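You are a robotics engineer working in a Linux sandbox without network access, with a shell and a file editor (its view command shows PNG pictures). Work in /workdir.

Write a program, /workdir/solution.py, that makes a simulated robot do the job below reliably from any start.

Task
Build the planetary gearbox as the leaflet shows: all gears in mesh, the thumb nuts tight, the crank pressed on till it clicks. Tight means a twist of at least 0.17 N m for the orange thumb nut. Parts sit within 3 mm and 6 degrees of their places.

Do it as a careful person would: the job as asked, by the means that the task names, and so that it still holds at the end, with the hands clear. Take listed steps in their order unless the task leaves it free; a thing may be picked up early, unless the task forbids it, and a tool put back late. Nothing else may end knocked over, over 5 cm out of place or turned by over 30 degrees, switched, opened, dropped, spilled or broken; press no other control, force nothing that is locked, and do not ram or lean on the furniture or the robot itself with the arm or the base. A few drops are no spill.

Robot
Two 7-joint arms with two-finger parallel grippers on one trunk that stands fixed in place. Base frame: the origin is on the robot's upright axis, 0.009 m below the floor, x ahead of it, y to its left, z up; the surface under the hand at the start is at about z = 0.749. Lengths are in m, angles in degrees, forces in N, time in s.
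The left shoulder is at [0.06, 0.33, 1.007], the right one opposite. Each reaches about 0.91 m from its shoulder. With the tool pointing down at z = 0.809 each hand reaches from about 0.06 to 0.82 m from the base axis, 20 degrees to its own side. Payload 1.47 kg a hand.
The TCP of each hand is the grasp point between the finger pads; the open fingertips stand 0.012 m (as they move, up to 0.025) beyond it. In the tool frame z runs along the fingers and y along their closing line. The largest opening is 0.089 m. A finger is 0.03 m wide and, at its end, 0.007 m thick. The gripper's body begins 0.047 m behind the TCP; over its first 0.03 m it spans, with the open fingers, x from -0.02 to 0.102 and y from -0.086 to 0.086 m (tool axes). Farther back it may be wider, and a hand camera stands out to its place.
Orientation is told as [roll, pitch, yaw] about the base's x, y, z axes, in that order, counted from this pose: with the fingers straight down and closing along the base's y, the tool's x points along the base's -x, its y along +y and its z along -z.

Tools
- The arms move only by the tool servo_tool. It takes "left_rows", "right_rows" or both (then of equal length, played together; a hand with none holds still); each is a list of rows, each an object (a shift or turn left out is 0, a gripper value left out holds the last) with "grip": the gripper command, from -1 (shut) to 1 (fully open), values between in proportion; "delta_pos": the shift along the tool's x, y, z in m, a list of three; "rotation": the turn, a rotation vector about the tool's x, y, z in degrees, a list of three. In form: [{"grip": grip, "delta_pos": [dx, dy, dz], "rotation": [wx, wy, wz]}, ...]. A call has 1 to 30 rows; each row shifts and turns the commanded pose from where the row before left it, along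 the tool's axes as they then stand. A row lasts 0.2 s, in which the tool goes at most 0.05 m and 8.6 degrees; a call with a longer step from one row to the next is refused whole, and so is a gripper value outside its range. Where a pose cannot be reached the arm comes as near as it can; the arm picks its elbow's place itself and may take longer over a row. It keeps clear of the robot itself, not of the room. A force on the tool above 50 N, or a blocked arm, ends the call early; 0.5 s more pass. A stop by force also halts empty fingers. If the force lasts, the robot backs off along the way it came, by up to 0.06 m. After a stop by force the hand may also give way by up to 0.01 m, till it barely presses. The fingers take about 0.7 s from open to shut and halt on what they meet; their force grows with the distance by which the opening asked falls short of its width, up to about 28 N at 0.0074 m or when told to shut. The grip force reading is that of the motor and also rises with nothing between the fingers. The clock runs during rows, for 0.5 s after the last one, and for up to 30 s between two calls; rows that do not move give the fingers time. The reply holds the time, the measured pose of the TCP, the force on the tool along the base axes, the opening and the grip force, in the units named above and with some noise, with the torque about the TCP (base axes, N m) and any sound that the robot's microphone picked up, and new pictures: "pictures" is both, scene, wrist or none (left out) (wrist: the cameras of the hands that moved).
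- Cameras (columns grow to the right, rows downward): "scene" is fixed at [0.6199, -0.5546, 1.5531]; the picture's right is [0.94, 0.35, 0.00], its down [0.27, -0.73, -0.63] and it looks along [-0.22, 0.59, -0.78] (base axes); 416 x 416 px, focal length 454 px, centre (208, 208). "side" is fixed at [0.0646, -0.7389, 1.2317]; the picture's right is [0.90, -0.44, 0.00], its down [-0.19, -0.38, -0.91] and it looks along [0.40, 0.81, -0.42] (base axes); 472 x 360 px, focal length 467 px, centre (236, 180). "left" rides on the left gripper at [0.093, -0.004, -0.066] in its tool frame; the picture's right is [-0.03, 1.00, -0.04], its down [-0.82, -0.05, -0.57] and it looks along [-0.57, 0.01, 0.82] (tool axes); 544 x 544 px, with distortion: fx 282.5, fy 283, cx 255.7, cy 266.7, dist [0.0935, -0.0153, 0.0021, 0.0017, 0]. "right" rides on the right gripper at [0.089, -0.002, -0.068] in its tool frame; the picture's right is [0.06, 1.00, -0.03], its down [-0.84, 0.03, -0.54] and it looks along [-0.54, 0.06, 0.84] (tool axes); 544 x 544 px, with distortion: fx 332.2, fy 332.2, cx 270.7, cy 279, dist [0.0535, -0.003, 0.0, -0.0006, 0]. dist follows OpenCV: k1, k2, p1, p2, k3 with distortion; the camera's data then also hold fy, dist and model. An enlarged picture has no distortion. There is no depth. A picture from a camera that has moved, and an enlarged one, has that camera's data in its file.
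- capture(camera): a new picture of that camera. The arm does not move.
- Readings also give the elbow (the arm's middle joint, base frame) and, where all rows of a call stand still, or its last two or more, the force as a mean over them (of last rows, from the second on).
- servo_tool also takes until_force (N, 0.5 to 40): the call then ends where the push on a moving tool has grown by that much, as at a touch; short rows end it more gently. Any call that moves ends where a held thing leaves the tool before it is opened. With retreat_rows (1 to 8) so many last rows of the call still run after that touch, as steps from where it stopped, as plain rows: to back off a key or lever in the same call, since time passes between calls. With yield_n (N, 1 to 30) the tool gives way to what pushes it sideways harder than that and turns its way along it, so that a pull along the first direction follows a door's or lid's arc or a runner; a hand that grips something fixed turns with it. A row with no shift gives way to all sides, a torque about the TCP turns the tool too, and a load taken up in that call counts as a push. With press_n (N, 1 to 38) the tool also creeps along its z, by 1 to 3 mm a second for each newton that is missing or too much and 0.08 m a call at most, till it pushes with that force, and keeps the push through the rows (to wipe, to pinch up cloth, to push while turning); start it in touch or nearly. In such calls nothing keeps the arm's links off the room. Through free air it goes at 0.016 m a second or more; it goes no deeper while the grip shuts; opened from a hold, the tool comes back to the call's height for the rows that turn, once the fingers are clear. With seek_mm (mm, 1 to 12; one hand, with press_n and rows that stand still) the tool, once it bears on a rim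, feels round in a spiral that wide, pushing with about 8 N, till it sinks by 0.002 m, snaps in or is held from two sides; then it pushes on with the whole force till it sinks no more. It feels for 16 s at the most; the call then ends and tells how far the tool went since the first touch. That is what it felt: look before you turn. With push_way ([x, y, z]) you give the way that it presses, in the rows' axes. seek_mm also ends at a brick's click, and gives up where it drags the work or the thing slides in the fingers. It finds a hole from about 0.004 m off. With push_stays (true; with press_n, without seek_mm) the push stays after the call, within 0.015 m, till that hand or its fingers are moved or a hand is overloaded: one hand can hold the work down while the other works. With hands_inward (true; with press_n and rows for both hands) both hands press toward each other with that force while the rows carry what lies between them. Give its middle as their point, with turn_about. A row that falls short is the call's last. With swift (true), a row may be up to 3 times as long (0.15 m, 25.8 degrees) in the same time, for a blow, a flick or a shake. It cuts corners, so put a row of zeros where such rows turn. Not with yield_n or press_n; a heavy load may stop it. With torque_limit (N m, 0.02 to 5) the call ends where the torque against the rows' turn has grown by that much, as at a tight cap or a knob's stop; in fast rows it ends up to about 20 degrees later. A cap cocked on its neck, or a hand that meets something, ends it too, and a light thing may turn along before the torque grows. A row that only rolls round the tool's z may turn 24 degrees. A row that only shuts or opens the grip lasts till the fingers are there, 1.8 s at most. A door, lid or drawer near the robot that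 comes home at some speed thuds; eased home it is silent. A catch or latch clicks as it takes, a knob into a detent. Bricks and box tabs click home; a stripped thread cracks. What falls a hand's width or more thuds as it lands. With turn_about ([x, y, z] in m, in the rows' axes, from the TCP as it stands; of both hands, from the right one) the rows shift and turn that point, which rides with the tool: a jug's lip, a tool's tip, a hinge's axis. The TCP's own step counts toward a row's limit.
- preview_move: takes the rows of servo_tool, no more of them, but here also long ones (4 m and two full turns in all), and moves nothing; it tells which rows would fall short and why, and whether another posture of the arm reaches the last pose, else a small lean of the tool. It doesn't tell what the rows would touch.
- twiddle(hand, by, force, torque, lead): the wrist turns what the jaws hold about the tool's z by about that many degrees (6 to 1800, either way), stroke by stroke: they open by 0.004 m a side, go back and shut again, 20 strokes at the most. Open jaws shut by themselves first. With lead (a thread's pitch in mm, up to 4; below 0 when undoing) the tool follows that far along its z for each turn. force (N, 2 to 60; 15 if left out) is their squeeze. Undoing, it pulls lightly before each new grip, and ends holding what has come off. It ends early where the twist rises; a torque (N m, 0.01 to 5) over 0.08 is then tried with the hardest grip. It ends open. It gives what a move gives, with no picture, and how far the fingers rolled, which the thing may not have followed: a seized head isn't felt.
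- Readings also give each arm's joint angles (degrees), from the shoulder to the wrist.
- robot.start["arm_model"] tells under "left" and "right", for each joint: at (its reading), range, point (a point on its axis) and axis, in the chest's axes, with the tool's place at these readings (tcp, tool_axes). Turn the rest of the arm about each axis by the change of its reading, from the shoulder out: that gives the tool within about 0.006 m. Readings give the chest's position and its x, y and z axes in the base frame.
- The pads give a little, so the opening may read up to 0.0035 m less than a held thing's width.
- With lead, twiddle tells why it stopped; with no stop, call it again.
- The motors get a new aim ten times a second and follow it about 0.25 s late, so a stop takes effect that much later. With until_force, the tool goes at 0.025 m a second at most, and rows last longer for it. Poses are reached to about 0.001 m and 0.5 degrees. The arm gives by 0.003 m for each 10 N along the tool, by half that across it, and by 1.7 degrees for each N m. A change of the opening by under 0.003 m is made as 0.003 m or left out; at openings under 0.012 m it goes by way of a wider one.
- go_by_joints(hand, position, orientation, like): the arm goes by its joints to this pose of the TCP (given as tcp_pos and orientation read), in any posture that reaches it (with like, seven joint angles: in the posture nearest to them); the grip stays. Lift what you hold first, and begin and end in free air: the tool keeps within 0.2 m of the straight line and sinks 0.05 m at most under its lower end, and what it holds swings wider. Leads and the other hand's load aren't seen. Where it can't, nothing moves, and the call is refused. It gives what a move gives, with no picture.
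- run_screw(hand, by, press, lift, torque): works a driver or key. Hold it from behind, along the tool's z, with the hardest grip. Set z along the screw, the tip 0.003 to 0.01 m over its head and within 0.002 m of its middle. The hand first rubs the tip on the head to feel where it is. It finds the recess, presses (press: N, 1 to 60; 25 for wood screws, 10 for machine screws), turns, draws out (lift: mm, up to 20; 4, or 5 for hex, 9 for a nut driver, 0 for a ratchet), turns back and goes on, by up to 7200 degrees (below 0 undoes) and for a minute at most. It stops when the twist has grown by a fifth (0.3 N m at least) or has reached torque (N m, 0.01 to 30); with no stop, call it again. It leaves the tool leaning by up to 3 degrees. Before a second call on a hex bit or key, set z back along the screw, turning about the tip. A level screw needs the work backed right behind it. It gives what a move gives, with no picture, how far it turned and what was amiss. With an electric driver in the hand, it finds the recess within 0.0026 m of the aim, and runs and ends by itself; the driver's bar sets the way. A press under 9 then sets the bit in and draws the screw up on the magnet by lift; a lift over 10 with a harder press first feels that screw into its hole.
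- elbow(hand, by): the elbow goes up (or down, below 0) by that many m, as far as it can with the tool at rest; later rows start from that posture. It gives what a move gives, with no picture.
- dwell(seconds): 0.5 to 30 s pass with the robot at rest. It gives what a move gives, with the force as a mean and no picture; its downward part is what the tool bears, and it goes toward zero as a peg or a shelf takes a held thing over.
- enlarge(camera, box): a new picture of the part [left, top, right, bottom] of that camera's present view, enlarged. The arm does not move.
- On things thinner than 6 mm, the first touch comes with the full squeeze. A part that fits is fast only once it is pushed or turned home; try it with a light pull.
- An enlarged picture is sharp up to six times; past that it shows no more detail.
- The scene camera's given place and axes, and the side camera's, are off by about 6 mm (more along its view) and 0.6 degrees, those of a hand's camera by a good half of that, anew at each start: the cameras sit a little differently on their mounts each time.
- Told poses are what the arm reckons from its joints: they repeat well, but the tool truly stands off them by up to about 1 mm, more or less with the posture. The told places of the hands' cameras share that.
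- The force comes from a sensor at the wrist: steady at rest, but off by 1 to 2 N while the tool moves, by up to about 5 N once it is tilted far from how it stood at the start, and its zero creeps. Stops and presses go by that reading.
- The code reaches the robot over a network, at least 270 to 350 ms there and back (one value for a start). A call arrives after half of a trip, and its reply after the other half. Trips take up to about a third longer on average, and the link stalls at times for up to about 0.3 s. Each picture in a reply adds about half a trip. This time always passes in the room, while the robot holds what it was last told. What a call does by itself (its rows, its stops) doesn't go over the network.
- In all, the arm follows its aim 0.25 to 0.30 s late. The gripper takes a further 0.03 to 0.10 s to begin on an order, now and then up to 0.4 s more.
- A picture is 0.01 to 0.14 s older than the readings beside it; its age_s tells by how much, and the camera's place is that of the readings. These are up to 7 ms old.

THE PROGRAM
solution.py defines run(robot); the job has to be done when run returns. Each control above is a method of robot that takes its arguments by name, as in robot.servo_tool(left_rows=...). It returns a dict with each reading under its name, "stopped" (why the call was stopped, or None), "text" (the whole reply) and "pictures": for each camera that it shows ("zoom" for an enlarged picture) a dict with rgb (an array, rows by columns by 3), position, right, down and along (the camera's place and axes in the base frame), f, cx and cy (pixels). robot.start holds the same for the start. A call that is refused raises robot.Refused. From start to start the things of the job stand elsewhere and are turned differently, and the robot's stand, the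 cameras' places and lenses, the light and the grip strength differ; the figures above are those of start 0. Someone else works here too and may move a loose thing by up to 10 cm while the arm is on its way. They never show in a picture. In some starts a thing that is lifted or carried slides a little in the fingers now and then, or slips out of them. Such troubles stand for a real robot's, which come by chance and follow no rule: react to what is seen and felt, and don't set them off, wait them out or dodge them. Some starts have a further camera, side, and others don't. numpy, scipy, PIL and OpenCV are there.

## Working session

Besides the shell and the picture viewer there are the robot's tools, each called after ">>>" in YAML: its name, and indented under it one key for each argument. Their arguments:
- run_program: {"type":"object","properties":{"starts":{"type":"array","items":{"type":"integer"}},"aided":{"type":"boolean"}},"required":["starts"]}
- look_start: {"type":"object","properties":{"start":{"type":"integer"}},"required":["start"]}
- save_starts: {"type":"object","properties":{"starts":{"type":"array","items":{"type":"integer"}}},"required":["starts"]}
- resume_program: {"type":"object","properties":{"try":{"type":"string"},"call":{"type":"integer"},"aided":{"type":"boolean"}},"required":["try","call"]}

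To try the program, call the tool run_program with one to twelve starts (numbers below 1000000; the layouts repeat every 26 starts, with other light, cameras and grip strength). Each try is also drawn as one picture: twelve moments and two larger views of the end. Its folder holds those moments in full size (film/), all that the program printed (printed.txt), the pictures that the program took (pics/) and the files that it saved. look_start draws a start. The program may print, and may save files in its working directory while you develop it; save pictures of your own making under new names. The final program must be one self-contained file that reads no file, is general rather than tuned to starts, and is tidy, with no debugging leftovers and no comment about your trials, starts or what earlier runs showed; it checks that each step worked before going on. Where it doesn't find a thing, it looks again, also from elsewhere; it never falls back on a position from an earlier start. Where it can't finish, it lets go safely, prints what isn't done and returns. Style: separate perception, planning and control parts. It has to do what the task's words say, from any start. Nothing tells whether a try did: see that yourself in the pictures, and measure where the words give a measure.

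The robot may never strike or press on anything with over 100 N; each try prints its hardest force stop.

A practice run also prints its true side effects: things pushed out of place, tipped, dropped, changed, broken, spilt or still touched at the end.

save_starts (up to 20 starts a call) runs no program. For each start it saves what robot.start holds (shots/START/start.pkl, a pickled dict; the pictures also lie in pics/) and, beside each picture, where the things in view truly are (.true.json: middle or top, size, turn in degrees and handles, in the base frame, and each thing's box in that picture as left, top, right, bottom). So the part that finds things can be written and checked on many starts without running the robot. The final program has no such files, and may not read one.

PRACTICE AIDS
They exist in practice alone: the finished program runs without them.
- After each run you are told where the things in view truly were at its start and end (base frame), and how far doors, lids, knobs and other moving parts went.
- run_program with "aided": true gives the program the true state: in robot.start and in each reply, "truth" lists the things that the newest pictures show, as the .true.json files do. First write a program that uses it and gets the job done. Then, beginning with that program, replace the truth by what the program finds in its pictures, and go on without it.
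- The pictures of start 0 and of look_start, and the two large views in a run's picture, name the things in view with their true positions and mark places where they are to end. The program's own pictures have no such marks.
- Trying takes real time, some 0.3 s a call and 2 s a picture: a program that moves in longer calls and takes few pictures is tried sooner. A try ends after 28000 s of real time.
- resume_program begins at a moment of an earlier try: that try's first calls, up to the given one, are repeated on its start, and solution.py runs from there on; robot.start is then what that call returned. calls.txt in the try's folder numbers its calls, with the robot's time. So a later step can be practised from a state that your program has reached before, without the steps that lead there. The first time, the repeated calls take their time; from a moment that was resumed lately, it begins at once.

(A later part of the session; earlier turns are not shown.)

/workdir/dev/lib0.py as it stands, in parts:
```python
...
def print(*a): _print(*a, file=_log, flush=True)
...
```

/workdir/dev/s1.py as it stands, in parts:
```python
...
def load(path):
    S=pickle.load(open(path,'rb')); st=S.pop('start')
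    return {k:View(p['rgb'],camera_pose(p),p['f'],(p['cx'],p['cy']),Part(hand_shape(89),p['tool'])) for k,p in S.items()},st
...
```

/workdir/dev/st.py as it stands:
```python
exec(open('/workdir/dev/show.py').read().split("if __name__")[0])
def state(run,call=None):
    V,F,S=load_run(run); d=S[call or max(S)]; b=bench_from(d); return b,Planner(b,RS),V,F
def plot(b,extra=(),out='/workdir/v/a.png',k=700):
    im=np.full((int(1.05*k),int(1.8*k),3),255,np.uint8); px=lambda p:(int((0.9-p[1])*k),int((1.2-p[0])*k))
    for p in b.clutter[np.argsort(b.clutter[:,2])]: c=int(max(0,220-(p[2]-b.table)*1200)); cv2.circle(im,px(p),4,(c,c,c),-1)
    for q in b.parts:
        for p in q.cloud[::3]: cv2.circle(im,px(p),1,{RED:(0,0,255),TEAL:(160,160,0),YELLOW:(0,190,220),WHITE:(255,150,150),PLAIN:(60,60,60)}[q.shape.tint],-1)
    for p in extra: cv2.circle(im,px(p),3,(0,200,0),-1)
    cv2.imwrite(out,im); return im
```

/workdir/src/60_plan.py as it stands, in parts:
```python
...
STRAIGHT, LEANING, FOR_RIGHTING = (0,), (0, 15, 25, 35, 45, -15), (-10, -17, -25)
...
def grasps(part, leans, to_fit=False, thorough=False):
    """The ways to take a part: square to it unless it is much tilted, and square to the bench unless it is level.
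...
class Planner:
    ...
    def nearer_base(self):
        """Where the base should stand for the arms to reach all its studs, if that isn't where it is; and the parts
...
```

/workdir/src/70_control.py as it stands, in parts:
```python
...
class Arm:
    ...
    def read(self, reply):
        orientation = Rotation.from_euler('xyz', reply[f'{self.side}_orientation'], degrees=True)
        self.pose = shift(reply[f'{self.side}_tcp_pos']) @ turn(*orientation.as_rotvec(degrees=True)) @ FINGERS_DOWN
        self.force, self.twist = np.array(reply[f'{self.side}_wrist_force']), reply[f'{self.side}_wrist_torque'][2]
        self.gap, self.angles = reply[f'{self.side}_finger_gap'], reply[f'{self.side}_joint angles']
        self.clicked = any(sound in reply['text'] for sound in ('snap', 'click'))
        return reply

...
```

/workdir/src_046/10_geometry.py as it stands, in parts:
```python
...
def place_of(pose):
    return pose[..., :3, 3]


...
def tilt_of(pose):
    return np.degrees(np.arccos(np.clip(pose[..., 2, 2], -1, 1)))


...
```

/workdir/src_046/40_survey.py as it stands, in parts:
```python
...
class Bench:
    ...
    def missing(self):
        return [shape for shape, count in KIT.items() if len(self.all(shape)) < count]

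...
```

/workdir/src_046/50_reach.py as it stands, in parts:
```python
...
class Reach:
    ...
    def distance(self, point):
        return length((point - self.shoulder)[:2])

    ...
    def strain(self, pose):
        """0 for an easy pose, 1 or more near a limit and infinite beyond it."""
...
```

>>> run_program:
  starts: [53,77,64,52,56,61,62,63,65,66,67,69]

```text
start 53: the program ran to its end; ended at 1388 s after 793 calls; force stops 0; side effects: none; picture: runs/048_start53/film.png
truly, at the start (base frame, m): gearbox base middle [0.605, -0.124, 0.774], turned -91.0 degrees; red bearing middle [0.432, -0.039, 0.74], turned -72.0 degrees; red bearing middle [0.468, -0.128, 0.74], turned -9.0 degrees; red bearing middle [0.793, -0.15, 0.74], turned 159.0 degrees; red bearing middle [0.497, -0.268, 0.74], turned -10.0 degrees; red bearing middle [0.433, -0.093, 0.74], turned 83.0 degrees; planet carrier middle [0.717, 0.058, 0.746], turned -149.0 degrees; ring gear middle [0.456, 0.123, 0.748], turned 154.0 degrees; planet gear middle [0.72, 0.186, 0.749], turned -49.0 degrees; planet gear middle [0.797, -0.233, 0.749], turned 70.0 degrees; planet gear middle [0.585, 0.059, 0.749], turned -94.0 degrees; sun gear middle [0.653, -0.441, 0.764], turned 177.0 degrees; three-armed bridge middle [0.615, -0.295, 0.741], turned -95.0 degrees; white spacer middle [0.621, 0.147, 0.745], turned 10.0 degrees; white spacer middle [0.462, -0.485, 0.745], turned 162.0 degrees; white spacer middle [0.478, -0.356, 0.745], turned 179.0 degrees
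truly, at the end (base frame, m): gearbox base middle [0.606, -0.125, 0.774], turned -98.0 degrees; red bearing middle [0.642, -0.127, 0.764], turned -75.0 degrees; red bearing middle [0.586, -0.155, 0.764], turned -45.0 degrees; red bearing middle [0.605, -0.125, 0.8], turned 157.0 degrees; red bearing middle [0.606, -0.125, 0.754], turned -23.0 degrees; red bearing middle [0.59, -0.093, 0.764], turned 83.0 degrees; planet carrier middle [0.602, -0.117, 0.761], turned 117.0 degrees; ring gear middle [0.6, -0.132, 0.762], turned 142.0 degrees; planet gear middle [0.59, -0.093, 0.774], turned -44.0 degrees; planet gear middle [0.586, -0.155, 0.774], turned 74.0 degrees; planet gear middle [0.641, -0.127, 0.774], turned -105.0 degrees; sun gear middle [0.606, -0.125, 0.788], turned 173.0 degrees; three-armed bridge middle [0.623, -0.128, 0.797], turned -98.0 degrees; white spacer middle [0.561, -0.181, 0.783], turned -11.0 degrees; white spacer middle [0.58, -0.059, 0.783], turned 154.0 degrees; white spacer middle [0.676, -0.136, 0.783], turned 180.0 degrees
The gearbox is built.

start 77: the program ran to its end; ended at 1432 s after 795 calls; force stops 0; side effects: none; picture: runs/048_start77/film.png
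truly, at the start (base frame, m): gearbox base middle [0.554, -0.041, 0.768], turned -92.0 degrees; red bearing middle [0.33, 0.046, 0.734], turned -69.0 degrees; red bearing middle [0.482, 0.084, 0.734], turned -103.0 degrees; red bearing middle [0.408, -0.084, 0.734], turned 156.0 degrees; red bearing middle [0.412, -0.382, 0.734], turned -84.0 degrees; red bearing middle [0.723, -0.056, 0.734], turned 24.0 degrees; planet carrier middle [0.616, 0.118, 0.74], turned -54.0 degrees; ring gear middle [0.461, 0.169, 0.743], turned -87.0 degrees; planet gear middle [0.615, 0.294, 0.743], turned 123.0 degrees; planet gear middle [0.435, 0.051, 0.743], turned 0.0 degrees; planet gear middle [0.494, -0.419, 0.743], turned -80.0 degrees; sun gear middle [0.724, -0.003, 0.759], turned 151.0 degrees; three-armed bridge middle [0.564, -0.275, 0.735], turned -88.0 degrees; white spacer middle [0.366, -0.09, 0.74], turned -135.0 degrees; white spacer middle [0.408, -0.228, 0.74], turned 120.0 degrees; white spacer middle [0.375, -0.331, 0.74], turned 139.0 degrees
truly, at the end (base frame, m): gearbox base middle [0.552, -0.04, 0.768], turned -94.0 degrees; red bearing middle [0.589, -0.036, 0.758], turned -51.0 degrees; red bearing middle [0.538, -0.073, 0.758], turned -143.0 degrees; red bearing middle [0.553, -0.04, 0.748], turned 129.0 degrees; red bearing middle [0.532, -0.011, 0.758], turned -82.0 degrees; red bearing middle [0.552, -0.041, 0.794], turned 24.0 degrees; planet carrier middle [0.562, -0.039, 0.755], turned 6.0 degrees; ring gear middle [0.561, -0.04, 0.757], turned -94.0 degrees; planet gear middle [0.531, -0.011, 0.769], turned 128.0 degrees; planet gear middle [0.538, -0.073, 0.769], turned 7.0 degrees; planet gear middle [0.589, -0.036, 0.769], turned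 -83.0 degrees; sun gear middle [0.552, -0.041, 0.783], turned 140.0 degrees; three-armed bridge middle [0.57, -0.042, 0.791], turned -94.0 degrees; white spacer middle [0.623, -0.045, 0.778], turned -138.0 degrees; white spacer middle [0.512, -0.099, 0.778], turned 114.0 degrees; white spacer middle [0.522, 0.024, 0.778], turned 135.0 degrees
The gearbox is built.

start 64: the program ran to its end; ended at 1567 s after 832 calls; force stops 0; side effects: none; picture: runs/048_start64/film.png
truly, at the start (base frame, m): gearbox base middle [0.613, -0.004, 0.787], turned -110.0 degrees; red bearing middle [0.481, 0.268, 0.753], turned 114.0 degrees; red bearing middle [0.494, 0.0, 0.753], turned 51.0 degrees; red bearing middle [0.428, 0.009, 0.753], turned -39.0 degrees; red bearing middle [0.357, -0.265, 0.753], turned -54.0 degrees; red bearing middle [0.758, -0.161, 0.753], turned -19.0 degrees; planet carrier middle [0.704, 0.131, 0.758], turned 116.0 degrees; ring gear middle [0.59, 0.213, 0.761], turned 153.0 degrees; planet gear middle [0.724, 0.261, 0.762], turned -132.0 degrees; planet gear middle [0.736, -0.071, 0.762], turned 9.0 degrees; planet gear middle [0.858, 0.176, 0.762], turned -96.0 degrees; sun gear middle [0.714, -0.133, 0.777], turned -101.0 degrees; three-armed bridge middle [0.517, -0.255, 0.754], turned -130.0 degrees; white spacer middle [0.471, 0.115, 0.758], turned 1.0 degrees; white spacer middle [0.596, -0.145, 0.758], turned -76.0 degrees; white spacer middle [0.419, -0.224, 0.758], turned -24.0 degrees
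truly, at the end (base frame, m): gearbox base middle [0.603, -0.014, 0.787], turned -137.0 degrees; red bearing middle [0.614, 0.021, 0.777], turned 115.0 degrees; red bearing middle [0.628, -0.04, 0.776], turned 18.0 degrees; red bearing middle [0.603, -0.014, 0.767], turned -39.0 degrees; red bearing middle [0.568, -0.021, 0.776], turned -73.0 degrees; red bearing middle [0.602, -0.014, 0.813], turned -52.0 degrees; planet carrier middle [0.606, -0.005, 0.773], turned 72.0 degrees; ring gear middle [0.595, -0.016, 0.775], turned 103.0 degrees; planet gear middle [0.614, 0.02, 0.787], turned -137.0 degrees; planet gear middle [0.568, -0.021, 0.787], turned 13.0 degrees; planet gear middle [0.628, -0.04, 0.787], turned -106.0 degrees; sun gear middle [0.602, -0.014, 0.801], turned -94.0 degrees; three-armed bridge middle [0.614, -0.027, 0.81], turned -138.0 degrees; white spacer middle [0.534, -0.029, 0.796], turned -1.0 degrees; white spacer middle [0.624, 0.054, 0.796], turned -83.0 degrees; white spacer middle [0.65, -0.066, 0.796], turned -25.0 degrees
The gearbox is built.

start 52: the program ran to its end; ended at 1449 s after 798 calls; force stops 0; side effects: none; picture: runs/048_start52/film.png
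truly, at the start (base frame, m): gearbox base middle [0.431, 0.039, 0.776], turned -78.0 degrees; red bearing middle [0.481, -0.103, 0.742], turned 104.0 degrees; red bearing middle [0.359, -0.085, 0.742], turned 155.0 degrees; red bearing middle [0.281, 0.07, 0.742], turned 145.0 degrees; red bearing middle [0.327, 0.186, 0.742], turned -36.0 degrees; red bearing middle [0.261, 0.213, 0.742], turned 35.0 degrees; planet carrier middle [0.552, 0.223, 0.748], turned -50.0 degrees; ring gear middle [0.371, 0.31, 0.75], turned -157.0 degrees; planet gear middle [0.557, 0.023, 0.751], turned 29.0 degrees; planet gear middle [0.593, 0.384, 0.751], turned -69.0 degrees; planet gear middle [0.446, 0.21, 0.751], turned 35.0 degrees; sun gear middle [0.339, -0.303, 0.766], turned 14.0 degrees; three-armed bridge middle [0.473, -0.217, 0.743], turned -99.0 degrees; white spacer middle [0.518, 0.326, 0.747], turned 168.0 degrees; white spacer middle [0.631, -0.175, 0.747], turned -167.0 degrees; white spacer middle [0.324, -0.042, 0.747], turned 93.0 degrees
truly, at the end (base frame, m): gearbox base middle [0.429, 0.045, 0.776], turned -85.0 degrees; red bearing middle [0.429, 0.046, 0.756], turned 92.0 degrees; red bearing middle [0.409, 0.075, 0.766], turned 176.0 degrees; red bearing middle [0.466, 0.048, 0.766], turned 164.0 degrees; red bearing middle [0.414, 0.013, 0.766], turned -48.0 degrees; red bearing middle [0.429, 0.046, 0.802], turned 40.0 degrees; planet carrier middle [0.426, 0.037, 0.763], turned -116.0 degrees; ring gear middle [0.426, 0.038, 0.764], turned 155.0 degrees; planet gear middle [0.414, 0.013, 0.776], turned 37.0 degrees; planet gear middle [0.466, 0.048, 0.776], turned -83.0 degrees; planet gear middle [0.409, 0.075, 0.776], turned 36.0 degrees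; sun gear middle [0.43, 0.046, 0.79], turned 17.0 degrees; three-armed bridge middle [0.447, 0.047, 0.799], turned -85.0 degrees; white spacer middle [0.399, -0.018, 0.785], turned 155.0 degrees; white spacer middle [0.501, 0.051, 0.785], turned 111.0 degrees; white spacer middle [0.389, 0.104, 0.785], turned 80.0 degrees
The gearbox is built.

start 56: the program ran to its end; ended at 1310 s after 720 calls; force stops 0; side effects: none; picture: runs/048_start56/film.png
truly, at the start (base frame, m): gearbox base middle [0.423, -0.065, 0.776], turned -101.0 degrees; red bearing middle [0.571, 0.125, 0.742], turned -105.0 degrees; red bearing middle [0.474, -0.225, 0.742], turned -174.0 degrees; red bearing middle [0.31, -0.119, 0.742], turned -66.0 degrees; red bearing middle [0.577, -0.186, 0.742], turned -87.0 degrees; red bearing middle [0.526, -0.239, 0.742], turned -134.0 degrees; planet carrier middle [0.48, 0.109, 0.748], turned -55.0 degrees; ring gear middle [0.323, 0.129, 0.75], turned -101.0 degrees; planet gear middle [0.528, -0.378, 0.751], turned 102.0 degrees; planet gear middle [0.46, 0.223, 0.751], turned -79.0 degrees; planet gear middle [0.66, 0.232, 0.751], turned -42.0 degrees; sun gear middle [0.284, -0.024, 0.766], turned 24.0 degrees; three-armed bridge middle [0.441, -0.324, 0.743], turned -69.0 degrees; white spacer middle [0.348, 0.262, 0.747], turned 25.0 degrees; white spacer middle [0.693, -0.357, 0.747], turned 125.0 degrees; white spacer middle [0.249, -0.165, 0.747], turned 134.0 degrees
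truly, at the end (base frame, m): gearbox base middle [0.424, -0.064, 0.776], turned -105.0 degrees; red bearing middle [0.423, -0.064, 0.756], turned -103.0 degrees; red bearing middle [0.457, -0.076, 0.766], turned 171.0 degrees; red bearing middle [0.417, -0.029, 0.766], turned -7.0 degrees; red bearing middle [0.423, -0.064, 0.802], turned -91.0 degrees; red bearing middle [0.396, -0.087, 0.766], turned -109.0 degrees; planet carrier middle [0.432, -0.067, 0.763], turned -20.0 degrees; ring gear middle [0.431, -0.066, 0.764], turned -105.0 degrees; planet gear middle [0.417, -0.029, 0.776], turned 115.0 degrees; planet gear middle [0.396, -0.088, 0.776], turned -94.0 degrees; planet gear middle [0.457, -0.076, 0.776], turned 24.0 degrees; sun gear middle [0.423, -0.064, 0.79], turned 12.0 degrees; three-armed bridge middle [0.44, -0.069, 0.799], turned -105.0 degrees; white spacer middle [0.373, -0.114, 0.785], turned 24.0 degrees; white spacer middle [0.405, 0.005, 0.785], turned 122.0 degrees; white spacer middle [0.492, -0.082, 0.785], turned 134.0 degrees
The gearbox is built.

start 61: the program ran to its end; ended at 1475 s after 817 calls; force stops 0; side effects: none; picture: runs/048_start61/film.png
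truly, at the start (base frame, m): gearbox base middle [0.561, -0.022, 0.777], turned -74.0 degrees; red bearing middle [0.636, 0.271, 0.743], turned 150.0 degrees; red bearing middle [0.444, -0.004, 0.743], turned -37.0 degrees; red bearing middle [0.448, -0.189, 0.743], turned -70.0 degrees; red bearing middle [0.751, -0.171, 0.743], turned -121.0 degrees; red bearing middle [0.683, -0.024, 0.743], turned -4.0 degrees; planet carrier middle [0.537, 0.216, 0.749], turned 179.0 degrees; ring gear middle [0.387, 0.2, 0.752], turned 76.0 degrees; planet gear middle [0.666, 0.321, 0.752], turned 162.0 degrees; planet gear middle [0.434, -0.375, 0.752], turned 141.0 degrees; planet gear middle [0.73, 0.047, 0.752], turned 19.0 degrees; sun gear middle [0.85, -0.22, 0.768], turned 156.0 degrees; three-armed bridge middle [0.582, -0.25, 0.744], turned -86.0 degrees; white spacer middle [0.544, -0.355, 0.749], turned 88.0 degrees; white spacer middle [0.597, -0.393, 0.749], turned -22.0 degrees; white spacer middle [0.739, -0.251, 0.749], turned 147.0 degrees
truly, at the end (base frame, m): gearbox base middle [0.558, -0.02, 0.777], turned -78.0 degrees; red bearing middle [0.559, -0.02, 0.757], turned -70.0 degrees; red bearing middle [0.593, -0.009, 0.767], turned -67.0 degrees; red bearing middle [0.558, -0.02, 0.803], turned -117.0 degrees; red bearing middle [0.552, -0.055, 0.767], turned -62.0 degrees; planet carrier middle [0.552, -0.014, 0.764], turned 138.0 degrees; ring gear middle [0.553, -0.014, 0.766], turned 42.0 degrees; planet gear middle [0.532, 0.003, 0.778], turned 152.0 degrees; planet gear middle [0.593, -0.009, 0.778], turned 153.0 degrees; planet gear middle [0.551, -0.055, 0.778], turned 30.0 degrees; sun gear middle [0.559, -0.02, 0.792], turned 170.0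 degrees; three-armed bridge middle [0.576, -0.016, 0.8], turned -78.0 degrees; white spacer middle [0.511, 0.033, 0.787], turned 87.0 degrees; white spacer middle [0.627, -0.006, 0.787], turned -24.0 degrees; white spacer middle [0.537, -0.088, 0.787], turned 71.0 degrees; orange thumb nut middle [0.511, 0.033, 0.811], turned 177.0 degrees
The gearbox is built.

start 62: the program ran to its end; ended at 1608 s after 937 calls; force stops 0; side effects: none; picture: runs/048_start62/film.png
truly, at the start (base frame, m): gearbox base middle [0.675, 0.139, 0.78], turned -61.0 degrees; red bearing middle [0.735, 0.308, 0.746], turned -86.0 degrees; red bearing middle [0.456, 0.202, 0.746], turned -167.0 degrees; red bearing middle [0.421, 0.106, 0.746], turned -93.0 degrees; red bearing middle [0.608, -0.197, 0.746], turned 151.0 degrees; red bearing middle [0.821, 0.025, 0.746], turned 61.0 degrees; planet carrier middle [0.651, 0.341, 0.752], turned -39.0 degrees; ring gear middle [0.447, 0.382, 0.755], turned -87.0 degrees; planet gear middle [0.518, 0.185, 0.755], turned -52.0 degrees; planet gear middle [0.569, 0.452, 0.755], turned -116.0 degrees; planet gear middle [0.778, 0.421, 0.755], turned 117.0 degrees; sun gear middle [0.557, 0.057, 0.771], turned -87.0 degrees; three-armed bridge middle [0.696, -0.069, 0.747], turned -80.0 degrees; white spacer middle [0.497, 0.001, 0.752], turned -104.0 degrees; white spacer middle [0.859, -0.177, 0.752], turned -16.0 degrees; white spacer middle [0.769, -0.183, 0.752], turned 88.0 degrees
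truly, at the end (base frame, m): gearbox base middle [0.64, 0.144, 0.78], turned -69.0 degrees; red bearing middle [0.611, 0.165, 0.77], turned -80.0 degrees; red bearing middle [0.673, 0.16, 0.77], turned -167.0 degrees; red bearing middle [0.64, 0.145, 0.76], turned -107.0 degrees; red bearing middle [0.64, 0.145, 0.806], turned 145.0 degrees; red bearing middle [0.637, 0.108, 0.77], turned 80.0 degrees; planet carrier middle [0.64, 0.135, 0.767], turned -95.0 degrees; ring gear middle [0.648, 0.147, 0.769], turned -69.0 degrees; planet gear middle [0.611, 0.165, 0.78], turned -74.0 degrees; planet gear middle [0.673, 0.159, 0.781], turned -135.0 degrees; planet gear middle [0.637, 0.108, 0.78], turned 104.0 degrees; sun gear middle [0.64, 0.145, 0.794], turned -100.0 degrees; three-armed bridge middle [0.657, 0.151, 0.803], turned -69.0 degrees; white spacer middle [0.706, 0.17, 0.79], turned -109.0 degrees; white spacer middle [0.585, 0.189, 0.79], turned 6.0 degrees; white spacer middle [0.629, 0.075, 0.79], turned 93.0 degrees
The gearbox is built.

start 63: the program ran to its end; ended at 1359 s after 768 calls; force stops 0; side effects: none; picture: runs/048_start63/film.png
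truly, at the start (base frame, m): gearbox base middle [0.514, -0.178, 0.771], turned -93.0 degrees; red bearing middle [0.335, -0.089, 0.737], turned 17.0 degrees; red bearing middle [0.643, -0.069, 0.737], turned 51.0 degrees; red bearing middle [0.307, -0.391, 0.737], turned 85.0 degrees; red bearing middle [0.605, -0.417, 0.737], turned 21.0 degrees; red bearing middle [0.651, -0.212, 0.737], turned -129.0 degrees; planet carrier middle [0.589, -0.036, 0.742], turned -22.0 degrees; ring gear middle [0.429, 0.027, 0.745], turned 52.0 degrees; planet gear middle [0.479, 0.15, 0.746], turned 173.0 degrees; planet gear middle [0.287, -0.525, 0.746], turned 141.0 degrees; planet gear middle [0.31, -0.599, 0.746], turned 43.0 degrees; sun gear middle [0.31, -0.243, 0.761], turned 45.0 degrees; three-armed bridge middle [0.42, -0.473, 0.738], turned -117.0 degrees; white spacer middle [0.66, 0.12, 0.742], turned 39.0 degrees; white spacer middle [0.628, -0.523, 0.742], turned 83.0 degrees; white spacer middle [0.791, -0.111, 0.742], turned 88.0 degrees
truly, at the end (base frame, m): gearbox base middle [0.513, -0.18, 0.771], turned -94.0 degrees; red bearing middle [0.513, -0.18, 0.751], turned 20.0 degrees; red bearing middle [0.497, -0.147, 0.761], turned 55.0 degrees; red bearing middle [0.513, -0.18, 0.797], turned 83.0 degrees; red bearing middle [0.494, -0.21, 0.761], turned 21.0 degrees; red bearing middle [0.55, -0.181, 0.76], turned -70.0 degrees; planet carrier middle [0.522, -0.18, 0.757], turned -3.0 degrees; ring gear middle [0.51, -0.172, 0.759], turned 26.0 degrees; planet gear middle [0.498, -0.148, 0.771], turned 176.0 degrees; planet gear middle [0.494, -0.209, 0.771], turned 148.0 degrees; planet gear middle [0.55, -0.182, 0.771], turned 55.0 degrees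; sun gear middle [0.513, -0.18, 0.785], turned 42.0 degrees; three-armed bridge middle [0.53, -0.181, 0.794], turned -94.0 degrees; white spacer middle [0.482, -0.116, 0.78], turned 37.0 degrees; white spacer middle [0.473, -0.239, 0.78], turned 63.0 degrees; white spacer middle [0.584, -0.185, 0.78], turned -5.0 degrees
The gearbox is built.

start 65: the program ran to its end; ended at 1615 s after 900 calls; force stops 0; side effects: none; picture: runs/048_start65/film.png
truly, at the start (base frame, m): gearbox base middle [0.565, 0.031, 0.773], turned -91.0 degrees; red bearing middle [0.515, 0.222, 0.739], turned 85.0 degrees; red bearing middle [0.465, 0.237, 0.739], turned -19.0 degrees; red bearing middle [0.424, 0.21, 0.739], turned -42.0 degrees; red bearing middle [0.442, 0.05, 0.739], turned -41.0 degrees; red bearing middle [0.427, 0.147, 0.739], turned 97.0 degrees; planet carrier middle [0.696, 0.297, 0.745], turned -5.0 degrees; ring gear middle [0.442, 0.371, 0.747], turned -90.0 degrees; planet gear middle [0.617, 0.334, 0.748], turned -174.0 degrees; planet gear middle [0.89, -0.19, 0.748], turned 93.0 degrees; planet gear middle [0.651, 0.215, 0.748], turned -169.0 degrees; sun gear middle [0.709, -0.304, 0.763], turned -77.0 degrees; three-armed bridge middle [0.638, -0.123, 0.74], turned -73.0 degrees; white spacer middle [0.505, -0.172, 0.744], turned -117.0 degrees; white spacer middle [0.673, 0.046, 0.744], turned -17.0 degrees; white spacer middle [0.717, 0.437, 0.744], turned -120.0 degrees
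truly, at the end (base frame, m): gearbox base middle [0.562, 0.029, 0.773], turned -94.0 degrees; red bearing middle [0.545, 0.061, 0.763], turned 65.0 degrees; red bearing middle [0.562, 0.03, 0.799], turned -12.0 degrees; red bearing middle [0.599, 0.029, 0.763], turned -52.0 degrees; red bearing middle [0.562, 0.029, 0.753], turned -37.0 degrees; red bearing middle [0.544, -0.001, 0.763], turned 95.0 degrees; planet carrier middle [0.571, 0.029, 0.76], turned -1.0 degrees; ring gear middle [0.571, 0.029, 0.761], turned -94.0 degrees; planet gear middle [0.544, -0.001, 0.773], turned 170.0 degrees; planet gear middle [0.599, 0.029, 0.773], turned 112.0 degrees; planet gear middle [0.545, 0.061, 0.773], turned -159.0 degrees; sun gear middle [0.562, 0.03, 0.787], turned -68.0 degrees; three-armed bridge middle [0.58, 0.029, 0.796], turned -94.0 degrees; white spacer middle [0.633, 0.025, 0.782], turned -119.0 degrees; white spacer middle [0.523, -0.03, 0.782], turned 37.0 degrees; white spacer middle [0.53, 0.093, 0.782], turned -118.0 degrees
The gearbox is built.

start 66: the program ran to its end; ended at 1392 s after 766 calls; force stops 1, the hardest at 50 N; side effects: none; picture: runs/048_start66/film.png
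truly, at the start (base frame, m): gearbox base middle [0.545, -0.031, 0.786], turned -102.0 degrees; red bearing middle [0.439, -0.193, 0.752], turned -83.0 degrees; red bearing middle [0.431, 0.088, 0.752], turned -7.0 degrees; red bearing middle [0.483, 0.137, 0.752], turned -106.0 degrees; red bearing middle [0.343, 0.071, 0.752], turned -103.0 degrees; red bearing middle [0.353, -0.192, 0.752], turned -139.0 degrees; planet carrier middle [0.602, 0.184, 0.758], turned -169.0 degrees; ring gear middle [0.416, 0.242, 0.761], turned -64.0 degrees; planet gear middle [0.596, 0.334, 0.761], turned 29.0 degrees; planet gear middle [0.297, 0.151, 0.761], turned -168.0 degrees; planet gear middle [0.709, -0.205, 0.761], turned 169.0 degrees; sun gear middle [0.577, -0.401, 0.777], turned -2.0 degrees; three-armed bridge middle [0.55, -0.233, 0.753], turned -91.0 degrees; white spacer middle [0.392, -0.125, 0.758], turned 139.0 degrees; white spacer middle [0.53, 0.29, 0.758], turned 80.0 degrees; white spacer middle [0.376, -0.031, 0.758], turned 53.0 degrees
truly, at the end (base frame, m): gearbox base middle [0.545, -0.032, 0.786], turned -107.0 degrees; red bearing middle [0.52, -0.057, 0.776], turned -81.0 degrees; red bearing middle [0.545, -0.032, 0.812], turned -11.0 degrees; red bearing middle [0.58, -0.041, 0.776], turned -112.0 degrees; red bearing middle [0.537, 0.003, 0.776], turned -90.0 degrees; planet carrier middle [0.539, -0.038, 0.773], turned -135.0 degrees; ring gear middle [0.553, -0.034, 0.775], turned -107.0 degrees; planet gear middle [0.52, -0.057, 0.786], turned 12.0 degrees; planet gear middle [0.537, 0.003, 0.786], turned -167.0 degrees; planet gear middle [0.58, -0.041, 0.787], turned 162.0 degrees; sun gear middle [0.545, -0.032, 0.801], turned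 0.0 degrees; three-armed bridge middle [0.562, -0.037, 0.809], turned -107.0 degrees; white spacer middle [0.53, 0.037, 0.796], turned 136.0 degrees; white spacer middle [0.613, -0.053, 0.796], turned 81.0 degrees; white spacer middle [0.494, -0.08, 0.796], turned 53.0 degrees; orange thumb nut middle [0.53, 0.038, 0.82], turned -129.0 degrees
The gearbox is built.

start 67: the program ran to its end; ended at 1335 s after 735 calls; force stops 0; side effects: none; picture: runs/048_start67/film.png
truly, at the start (base frame, m): gearbox base middle [0.495, -0.021, 0.782], turned -109.0 degrees; red bearing middle [0.324, -0.248, 0.748], turned 16.0 degrees; red bearing middle [0.383, 0.17, 0.748], turned 86.0 degrees; red bearing middle [0.335, 0.194, 0.748], turned -5.0 degrees; red bearing middle [0.626, -0.199, 0.748], turned 84.0 degrees; red bearing middle [0.339, -0.353, 0.748], turned -146.0 degrees; planet carrier middle [0.629, 0.132, 0.754], turned 63.0 degrees; ring gear middle [0.437, 0.275, 0.757], turned -121.0 degrees; planet gear middle [0.667, 0.263, 0.757], turned -65.0 degrees; planet gear middle [0.669, -0.002, 0.757], turned -21.0 degrees; planet gear middle [0.54, 0.271, 0.757], turned 2.0 degrees; sun gear middle [0.635, -0.34, 0.773], turned 82.0 degrees; three-armed bridge middle [0.508, -0.282, 0.75], turned -77.0 degrees; white spacer middle [0.323, 0.03, 0.754], turned -3.0 degrees; white spacer middle [0.6, -0.249, 0.754], turned 9.0 degrees; white spacer middle [0.324, -0.173, 0.754], turned 25.0 degrees
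truly, at the end (base frame, m): gearbox base middle [0.495, -0.018, 0.782], turned -115.0 degrees; red bearing middle [0.466, -0.041, 0.772], turned 22.0 degrees; red bearing middle [0.495, -0.019, 0.762], turned 78.0 degrees; red bearing middle [0.49, 0.017, 0.772], turned -8.0 degrees; red bearing middle [0.528, -0.032, 0.772], turned 90.0 degrees; red bearing middle [0.495, -0.019, 0.808], turned -151.0 degrees; planet carrier middle [0.494, -0.01, 0.769], turned 98.0 degrees; ring gear middle [0.502, -0.022, 0.771], turned -115.0 degrees; planet gear middle [0.466, -0.041, 0.783], turned -59.0 degrees; planet gear middle [0.528, -0.032, 0.783], turned -26.0 degrees; planet gear middle [0.49, 0.017, 0.783], turned 4.0 degrees; sun gear middle [0.495, -0.019, 0.797], turned 86.0 degrees; three-armed bridge middle [0.511, -0.027, 0.805], turned -115.0 degrees; white spacer middle [0.559, -0.049, 0.792], turned -2.0 degrees; white spacer middle [0.488, 0.052, 0.792], turned 1.0 degrees; white spacer middle [0.437, -0.06, 0.792], turned 11.0 degrees
The gearbox is built.

start 69: the program ran to its end; ended at 1282 s after 719 calls; force stops 0; side effects: none; picture: runs/048_start69/film.png
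truly, at the start (base frame, m): gearbox base middle [0.471, 0.074, 0.777], turned -87.0 degrees; red bearing middle [0.471, 0.212, 0.743], turned 104.0 degrees; red bearing middle [0.604, 0.166, 0.743], turned 26.0 degrees; red bearing middle [0.301, -0.03, 0.743], turned 16.0 degrees; red bearing middle [0.412, -0.254, 0.743], turned 134.0 degrees; red bearing middle [0.309, 0.072, 0.743], turned -94.0 degrees; planet carrier middle [0.667, 0.394, 0.749], turned 32.0 degrees; ring gear middle [0.323, 0.393, 0.751], turned 89.0 degrees; planet gear middle [0.359, 0.285, 0.752], turned -49.0 degrees; planet gear middle [0.585, 0.343, 0.752], turned 1.0 degrees; planet gear middle [0.578, 0.238, 0.752], turned -12.0 degrees; sun gear middle [0.702, -0.237, 0.767], turned 1.0 degrees; three-armed bridge middle [0.471, -0.122, 0.744], turned -75.0 degrees; white spacer middle [0.363, -0.183, 0.748], turned -58.0 degrees; white spacer middle [0.319, 0.149, 0.748], turned 132.0 degrees; white spacer middle [0.277, -0.239, 0.748], turned -88.0 degrees
truly, at the end (base frame, m): gearbox base middle [0.469, 0.075, 0.777], turned -92.0 degrees; red bearing middle [0.455, 0.107, 0.767], turned 94.0 degrees; red bearing middle [0.447, 0.046, 0.767], turned 37.0 degrees; red bearing middle [0.505, 0.07, 0.767], turned 17.0 degrees; red bearing middle [0.468, 0.075, 0.803], turned 116.0 degrees; red bearing middle [0.469, 0.075, 0.757], turned -98.0 degrees; planet carrier middle [0.478, 0.073, 0.763], turned -8.0 degrees; ring gear middle [0.465, 0.082, 0.765], turned 28.0 degrees; planet gear middle [0.505, 0.07, 0.777], turned -53.0 degrees; planet gear middle [0.455, 0.108, 0.777], turned 7.0 degrees; planet gear middle [0.447, 0.046, 0.777], turned -23.0 degrees; sun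 gear middle [0.469, 0.075, 0.791], turned -7.0 degrees; three-armed bridge middle [0.486, 0.074, 0.8], turned -92.0 degrees; white spacer middle [0.539, 0.072, 0.786], turned -62.0 degrees; white spacer middle [0.435, 0.138, 0.786], turned 119.0 degrees; white spacer middle [0.432, 0.015, 0.786], turned -113.0 degrees
The gearbox is built.
```

```bash
cd /workdir && dev/D 048 300; dev/T 048_start64; grep -n -i "above 50\|force on the tool\|backs off\|backed" runs/048_start66/log.txt | grep -v TOUCH | cut -c1-330
```

```text
start52 seated 19 798/1449 wall 3450 relays 2 | 178[0]:bearing is not home
start53 seated 19 793/1388 wall 3252 relays 4 | 223[2]:bearing is not between fingers as planned
start56 seated 19 720/1310 wall 2931 relays 1 | 
start61 seated 19 817/1475 wall 3289 relays 4 | 162[0]:bearing is not between fingers as planned; 533[14]:bearing is not where it was
start62 seated 19 937/1608 wall 3452 relays 10 | 469[11]:spacer has left fingers; 470[11]:arm stopped on its way; 596[12]:spacer has left fingers; 675[14]:bearing is not home
start63 seated 19 768/1359 wall 2983 relays 3 | 258[3]:bearing has left fingers; 343[5]:ring gear sits badly in fingers
start64 seated 19 832/1566 wall 3507 relays 5 | 
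start65 seated 19 900/1615 wall 3312 relays 6 | 417[9]:sun gear has left fingers; 436[9]:sun gear has left fingers; 641[16]:thumb nut is not where it was
start66 seated 19 766/1392 wall 3130 relays 1 | 257[2]:bearing is not between fingers as planned
start67 seated 19 735/1335 wall 3054 relays 2 | 375[9]:sun gear is not where it was
start69 seated 19 719/1282 wall 3100 relays 1 | 
start77 seated 19 795/1432 wall 3270 relays 4 | 737[18]:crank is not between fingers as planned
start64 673 strokes 8 stops 1 4 8 13 11 17 15 23 24 27 28 0
start64 722 strokes 16 stops 2 7 11 7 14 17 18 23 25 24 27 24 19 29 25 37 -1
start64 776 strokes 24 stops 3 4 11 9 15 15 21 24 26 22 -1
513:328/547      servo l 1  [522.2 -59.9  55.4] [-0.4  0.3 46.5] F [-0.2 -0.4  1.9] T-0.03 gap10.9 stops so far: 1, the hardest at 50 N stopped in row 1 (left hand): the force on the tool passed its limit at 50 N (the readings are from after the stop); the commanded pose is now the measured one J 56 38 -20 94 16 51 -104
```

```bash
cd /workdir && W=150 dev/L 048_66 318 334 "." ; grep -E "fit .* (gearbox base|ring gear|bridge)" runs/048_start64/log.txt | awk '{print $1,$4,$5,$6,$7,$8,$9}' | awk 'NR%2==1' | tail -32 | tr '\n' ';'
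```

```text
318 l 2 [520.9 -58.6 63.2] [-0.1 0. 46.7] F [-0.7 0.6 -0.3] g28.9
319 l 2 [521.2 -58.5 63.2] [0. 0. 46.7] F [-0.4 0.1 -0.5] g11.7
320 l 7 uf2.2 [521.7 -58.8 55.4] [0. 0. 46.7] F [-0.3 0.1 0.1] g11.7 @7: TOUCH
321 l 1 [521.4 -58.8 55.3] [-0.3 -0.1 46.8] F [0.3 0.9 4.2] g11.7
322 l 1 [521.5 -59.2 55.3] [-0.4 0.1 46.4] F [-1.7 1.3 11.1] g11.7
323 l 1 [521.2 -59.2 55.3] [-0.5 -0.2 46.4] F [-1.2 0.1 13.5] g11.7
324 l 1 [521. -59.6 55.] [-0.2 0. 46.4] F [-3.1 -0.1 19.9] g12.1
325 l 1 [521. -59.5 54.8] [-0.7 0. 46.4] F [-2.3 0.4 24.3] g12.1
326 l 1 [521.3 -59.7 54.8] [-0.4 0.1 46.8] F [-2.8 0.4 29.4] g12.1
327 l 1 [521. -60. 54.9] [-0.5 -0.3 46.8] F [-2.4 0.4 34.2] g12.5
328 l 1 [522.2 -59.9 55.4] [-0.4 0.3 46.5] F [-0.2 -0.4 1.9] g10.9 stops so far: 1, the hardest at 50 N @1: the force on the tool passed its limit at 
329 l 3 [521.1 -59. 66.4] [-0.1 0. 46.5] F [-0.3 0.1 -0.4] g14.8 stops so far: 1, the hardest at 50 N
329 INSPECT bearing(521.4 -59.1 24.6 y16.7 t0.1)
331 l 3 [556.2 -13.7 127.4] [0.2 0.1 46.4] F [-0.4 -0.5 -0.5] g14.8 stops so far: 1, the hardest at 50 N
332 fit [330, 332] bearing (520.6 -58.3 23.9 y9.7 t1.2) d [-0.1 0.1 -0.7] dy0.0 s0.94
332 fit [330, 332] bearing (520.6 -58.3 23.9 y13.5 t1.2) d [-0.3 -0.2 1.3] dy0.0 s0.95
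332 fit [330, 332] bearing (520.6 -58.2 23.9 y20.5 t1.8) d [0.4 0.6 -2.7] dy-0.0 s0.95
332 SEATED bearing [-1.2 0.5 -0.7] t1.2
333 CHECKPOINT 333 seat 4 wall 650
333 PLACE seat:bearing[579.5 -37.7 24.6] None
333 FETCH seat:bearing[579.5 -37.7 24.6]
333 PICK bearing(482.2 137.4 -0.0 y6.6 t0.0) T(L c1.1 open36 goal(579.5 -37.7 24.6 y4.3 t0.0)) (482.2 137.4 -0.0 y6.6 t0.0)
333 FIND_PART bearing(482.2 137.4 -0.0 y6.6 t0.0) (482.2 137.4 26.8 y-8.4 t0.0)
334 l 18 [424.9 139.9 101.9] [-0.1 0. 171.8] F [-0.6 0. -0.4] g14.8 stops so far: 1, the hardest at 50 N
13/24 gearbox base (609.1 0.9 -2.5 y100.2;14/24 bridge (592.4 227.9 6.1 y3.2 t0.0);143/219 gearbox base (613.2 -4.0 -0.0 y100.0;147/229 bridge (503.7 -242.6 -0.0 y80.1 t0.0);187/306 gearbox base (613.5 -3.4 -0.0 y100.1;242/403 gearbox base (602.8 -6.1 -0.1 y79.5;291/489 gearbox base (603.0 -5.8 -0.1 y79.4;355/600 ring gear (594.0 220.9 0.2 y2.9;362/612 ring gear (602.5 -4.7 105.4 y-39.9;370/633 370] ring gear (602.5 -5.6 14.4;370/633 370] ring gear (602.5 -5.6 14.5;416/731 ring gear (602.9 -5.3 14.3 y-40.3;467/826 ring gear (603.2 -5.4 14.4 y-40.1;508/910 ring gear (602.9 -6.1 14.4 y-40.2;557/1010 bridge (503.1 -242.5 0.1 y80.3 t0.0);564/1021 bridge (603.1 -4.9 111.3 y79.9 t0.5);570/1030 bridge (603.8 -5.5 76.9 y79.8 t0.4);581/1044 bridge (604.6 -6.0 76.5 y79.3 t0.4);592/1062 592] bridge (603.1 -5.4 56.5 y79.9;592/1062 592] bridge (603.1 -5.4 56.5 y79.9;650/1154 bridge (602.7 -5.0 56.1 y79.9 t0.0);699/1269 bridge (602.2 -5.5 56.2 y79.1 t0.0);753/1390 bridge (602.3 -12.4 56.2 y73.5 t0.0);812/1531 bridge (602.5 -12.6 56.2 y72.4 t0.0);
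```

```bash
cd /workdir && ls shots/16 shots/16/pics; cat > /tmp/r.py <<'E'
import json,glob,numpy as np,pickle
for n in range(100):
    things={}
    for f in glob.glob(f'shots/{n}/pics/*.true.json')+glob.glob(f'shots/{n}/*.true.json'):
        d=json.load(open(f))
        for t in (d if isinstance(d,list) else d.get('things',[])):
            p=t.get('middle') or t.get('top')
            things[(t['name'],round(p[0],2),round(p[1],2))]=p
    far=[]
    for (name,_,_),p in things.items():
        if any(k in name for k in('bearing','gear','spacer','nut','crank','bridge','carrier')):
            d=min(np.hypot(p[0]-.06,p[1]-s*.33) for s in(1,-1))
            if d>.84: far.append((round(d,3),name,round(p[0],2),round(p[1],2)))
    if far: print(n,n%26,len(things),[tuple(map(str,f)) for f in sorted(far,reverse=True)])
E
python3 /tmp/r.py | sed "s/'//g" | cut -c1-260
```

```text
shots/16:
pics
start.pkl

shots/16/pics:
000_left.json
000_left.png
000_left.true.json
000_right.json
000_right.png
000_right.true.json
000_scene.json
000_scene.png
000_scene.true.json
000_side.json
000_side.png
000_side.true.jsonTraceback (most recent call last):
  File "/tmp/r.py", line 8, in <module>
    things[(t['name'],round(p[0],2),round(p[1],2))]=p
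                            ~^^^
TypeError: 'NoneType' object is not subscriptable
```

```bash
cd /workdir && head -c 600 shots/16/pics/000_scene.true.json; sed -i "s/            things\[(t\['name'\]/            if p: things[(t['name']/" /tmp/r.py; python3 /tmp/r.py | sed "s/'//g" | cut -c1-260
```

```text
{"time_s": 0.0, "things": [{"name": "gearbox base", "centre": [0.758, 0.135, 0.773], "size": [0.168, 0.168, 0.075], "yaw": -94.0, "tilt": 0, "foot_top_z": [0.735, 0.81], "box": [168, 191, 235, 244]}, {"name": "red bearing", "centre": [0.64, 0.189, 0.739], "size": [0.022, 0.022, 0.007], "yaw": 122.0, "tilt": 0, "foot_top_z": [0.735, 0.742], "box": [227, 245, 237, 253]}, {"name": "red bearing", "centre": [0.598, 0.051, 0.739], "size": [0.022, 0.022, 0.007], "yaw": 74.0, "tilt": 0, "foot_top_z": [0.735, 0.742], "box": [268, 222, 277, 229]}, {"name": "red bearing", "centre": [0.941, 0.118, 0.739],
```

View /workdir/shots/16/pics/000_scene.png

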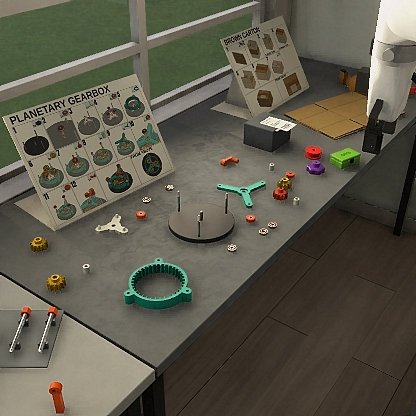

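```bash
cd /workdir && sed -i "s/p=t.get('middle') or t.get('top')/p=t.get('centre')/" /tmp/r.py; python3 /tmp/r.py | sed "s/'//g" | cut -c1-300; python3 - <<'E'
import json
d=json.load(open('/workdir/shots/16/pics/000_scene.true.json'))
for t in d['things']: print(t['name'],t.get('centre'),t.get('size'),t.get('yaw'))
import pickle
s=pickle.load(open('/workdir/shots/16/start.pkl','rb'))
print(s['arm_model']['left']); print(s['text'][:100])
E
grep -E "SETBACK|SHIFT_PART" runs/045_start42/log.txt | cut -c1-170 | head -30
```

```text
13 13 16 [(0.842, planet gear, 0.89, -0.19)]
16 16 16 [(0.984, planet gear, 1.04, 0.42), (0.915, red bearing, 0.93, 0.03), (0.906, red bearing, 0.94, 0.12), (0.872, planet carrier, 0.93, 0.26), (0.864, planet gear, 0.91, 0.5)]
33 7 16 [(1.006, planet gear, 1.06, 0.26), (0.94, sun gear, 0.96, 0.07), (0.851, planet gear, 0.91, 0.34)]
39 13 16 [(0.842, planet gear, 0.89, -0.19)]
42 16 16 [(0.984, planet gear, 1.04, 0.42), (0.915, red bearing, 0.93, 0.03), (0.906, red bearing, 0.94, 0.12), (0.872, planet carrier, 0.93, 0.26), (0.864, planet gear, 0.91, 0.5)]
65 13 16 [(0.842, planet gear, 0.89, -0.19)]
68 16 16 [(0.984, planet gear, 1.04, 0.42), (0.915, red bearing, 0.93, 0.03), (0.906, red bearing, 0.94, 0.12), (0.872, planet carrier, 0.93, 0.26), (0.864, planet gear, 0.91, 0.5)]
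94 16 16 [(0.984, planet gear, 1.04, 0.42), (0.915, red bearing, 0.93, 0.03), (0.906, red bearing, 0.94, 0.12), (0.872, planet carrier, 0.93, 0.26), (0.864, planet gear, 0.91, 0.5)]
gearbox base [0.758, 0.135, 0.773] [0.168, 0.168, 0.075] -94.0
red bearing [0.64, 0.189, 0.739] [0.022, 0.022, 0.007] 122.0
red bearing [0.598, 0.051, 0.739] [0.022, 0.022, 0.007] 74.0
red bearing [0.941, 0.118, 0.739] [0.022, 0.022, 0.007] -118.0
red bearing [0.605, 0.089, 0.739] [0.022, 0.022, 0.007] 74.0
red bearing [0.925, 0.031, 0.739] [0.022, 0.022, 0.007] 98.0
planet carrier [0.929, 0.264, 0.745] [0.074, 0.082, 0.018] 174.0
ring gear [0.714, 0.387, 0.747] [0.141, 0.143, 0.024] -146.0
planet gear [0.653, -0.147, 0.748] [0.041, 0.041, 0.025] 17.0
planet gear [0.907, 0.499, 0.748] [0.041, 0.041, 0.025] 6.0
planet gear [1.04, 0.418, 0.748] [0.041, 0.041, 0.025] -145.0
sun gear [0.64, -0.088, 0.763] [0.041, 0.041, 0.056] 120.0
three-armed bridge [0.753, -0.054, 0.74] [0.141, 0.125, 0.009] -81.0
white spacer [0.881, 0.43, 0.744] [0.015, 0.015, 0.018] -58.0
white spacer [0.588, -0.078, 0.744] [0.015, 0.015, 0.018] -80.0
white spacer [0.726, -0.22, 0.744] [0.015, 0.015, 0.018] 120.0
{'at': [50.58, -27.91, -15.83, 121.73, -7.37, 85.31, -142.85], 'range': [[-175.0, 175.0], [-116.0, 118.0], [-175.0, 175.0], [-3.0, 181.0], [-175.0, 175.0], [-95.0, 178.0], [-175.0, 175.0]], 'point': [[0.06, 0.33, 0.0], [0.06, 0.33, 0.0], [-0.0271, 0.4359, 0.2589], [0.0123, 0.4106, 0.2826], [0.2955, 0.2087, 0.3312], [0.2955, 0.2087, 0.3312], [0.3561, 0.1629, 0.2342]], 'axis': [[0.0, 0.0, -1.0], [0.7725, 0.635, 0.0], [0.2972, -0.3616, -0.8837], [0.5901, 0.7972, -0.1277], [-0.7948, 0.6014, 0.0817], [0.6034, 0.7974, 0.0002], [-0.0002, -0.0001, 1.0]], 'slides': [False, False, False, False, False, False, False], 'tcp': [0.3562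, 0.1629, 0.0844], 'tool_axes': [[-1.0, -0.0006, -0.0002], [-0.0006, 1.0, 0.0001], [0.0002, 0.0001, -1.0]]}
clock: 0.0
left_tcp_pos: [0.3564, 0.1629, 1.0915]
left_orientation: [0.0, 0.0, 0.0]
left_wrist_force
136/208 SETBACK no bearing can be got at
136/208 SETBACK no bearing can be got at
136/208 SETBACK no bearing can be got at
136/208 SETBACK no bearing can be got at
136/208 SETBACK no bearing can be got at
136/208 SETBACK no bearing can be got at
136/208 SETBACK no bearing can be got at
136/208 SETBACK no bearing can be got at
136/208 SETBACK no bearing can be got at
```

```bash
cd /workdir && cat > /tmp/a.py <<'E'
exec(open('/workdir/dev/st.py').read())
np.set_printoptions(precision=3,suppress=True,linewidth=200)
b,P,V,F=state('045_start42')
print(b.table,[s.name for s in b.missing()])
for p in b.parts:
    ok=[r.strain(p.pose@g.tool) for g in grasps(p,LEANING) for r in P.reaches]
    print(p.shape.name,place_of(p.pose),'%.0f'%tilt_of(p.pose),[round(float(r.distance(p.middle)),3) for r in P.reaches],'%.2f'%min(ok))
g,bl=P.nearer_base(); print(g is not None and place_of(g),[p.shape.name for p in bl])
plot(b)
E
python3 /tmp/a.py; grep -E "CONFIRM|SEARCH" runs/045_start42/log.txt | cut -c1-150; grep -E "^13[0-9]/.* fit" runs/045_start42/log.txt | awk '{print $4,$5,$6,$NF}' | tr '\n' ';'
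```

```text
0.7422647226581881 []
thumb nut [0.657 0.058 0.742] 0 [0.657, 0.712] 0.00
bearing [0.598 0.05  0.742] 0 [0.606, 0.659] 0.00
bearing [0.605 0.089 0.742] 0 [0.596, 0.688] 0.00
bearing [0.641 0.189 0.742] 0 [0.598, 0.779] 0.00
gearbox base [0.758 0.134 0.742] 0 [0.725, 0.838] 0.00
bridge [ 0.736 -0.058  0.742] 0 [0.78, 0.729] 0.00
thumb nut [0.909 0.187 0.742] 0 [0.861, 0.994] inf
bearing [0.926 0.03  0.742] 0 [0.917, 0.938] inf
bearing [0.942 0.117 0.742] 0 [0.907, 0.989] inf
planet carrier [0.938 0.263 0.742] 0 [0.881, 1.06] 0.51
ring gear [0.71  0.394 0.742] 0 [0.654, 0.973] 0.00
planet gear [1.041 0.417 0.742] 0 [0.985, 1.233] inf
planet gear [0.908 0.498 0.742] 0 [0.865, 1.186] inf
spacer [0.882 0.429 0.742] 0 [0.828, 1.119] 0.06
planet gear [ 0.656 -0.149  0.742] 0 [0.765, 0.623] 0.00
sun gear [ 0.642 -0.089  0.742] 0 [0.718, 0.63] 0.00
thumb nut [ 0.663 -0.208  0.742] 0 [0.808, 0.615] 0.00
spacer [ 0.59  -0.079  0.742] 0 [0.67, 0.587] 0.00
crank [ 0.871 -0.174  0.752] 91 [0.947, 0.805] 0.08
spacer [ 0.728 -0.222  0.742] 0 [0.867, 0.677] 0.00
[0.645 0.175 0.742] ['bearing', 'bearing']
135/205 SEARCH_ALL_OVER
bearing (640.9 183.7 s0.95;bearing (640.8 183.2 s0.91;thumb nut (657.4 s0.99;bearing (598.2 50.5 s0.87;bearing (605.4 88.9 s0.80;bearing (640.8 188.6 s0.86;gearbox base (758.0 s0.92;bridge (736.5 -58.3 s0.93;thumb nut (909.0 s0.93;bearing (926.2 30.3 s0.75;bearing (942.1 117.3 s0.73;planet carrier (938.4 s0.97;ring gear (710.4 s0.93;planet gear (1041.3 s0.90;planet gear (908.0 s0.93;spacer (881.9 428.9 s0.81;planet gear (656.2 s0.90;sun gear (642.3 s0.87;thumb nut (663.0 s0.97;spacer (590.1 -79.0 s0.85;crank (870.8 -174.0 s0.97;spacer (728.2 -222.4 s0.86;
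```

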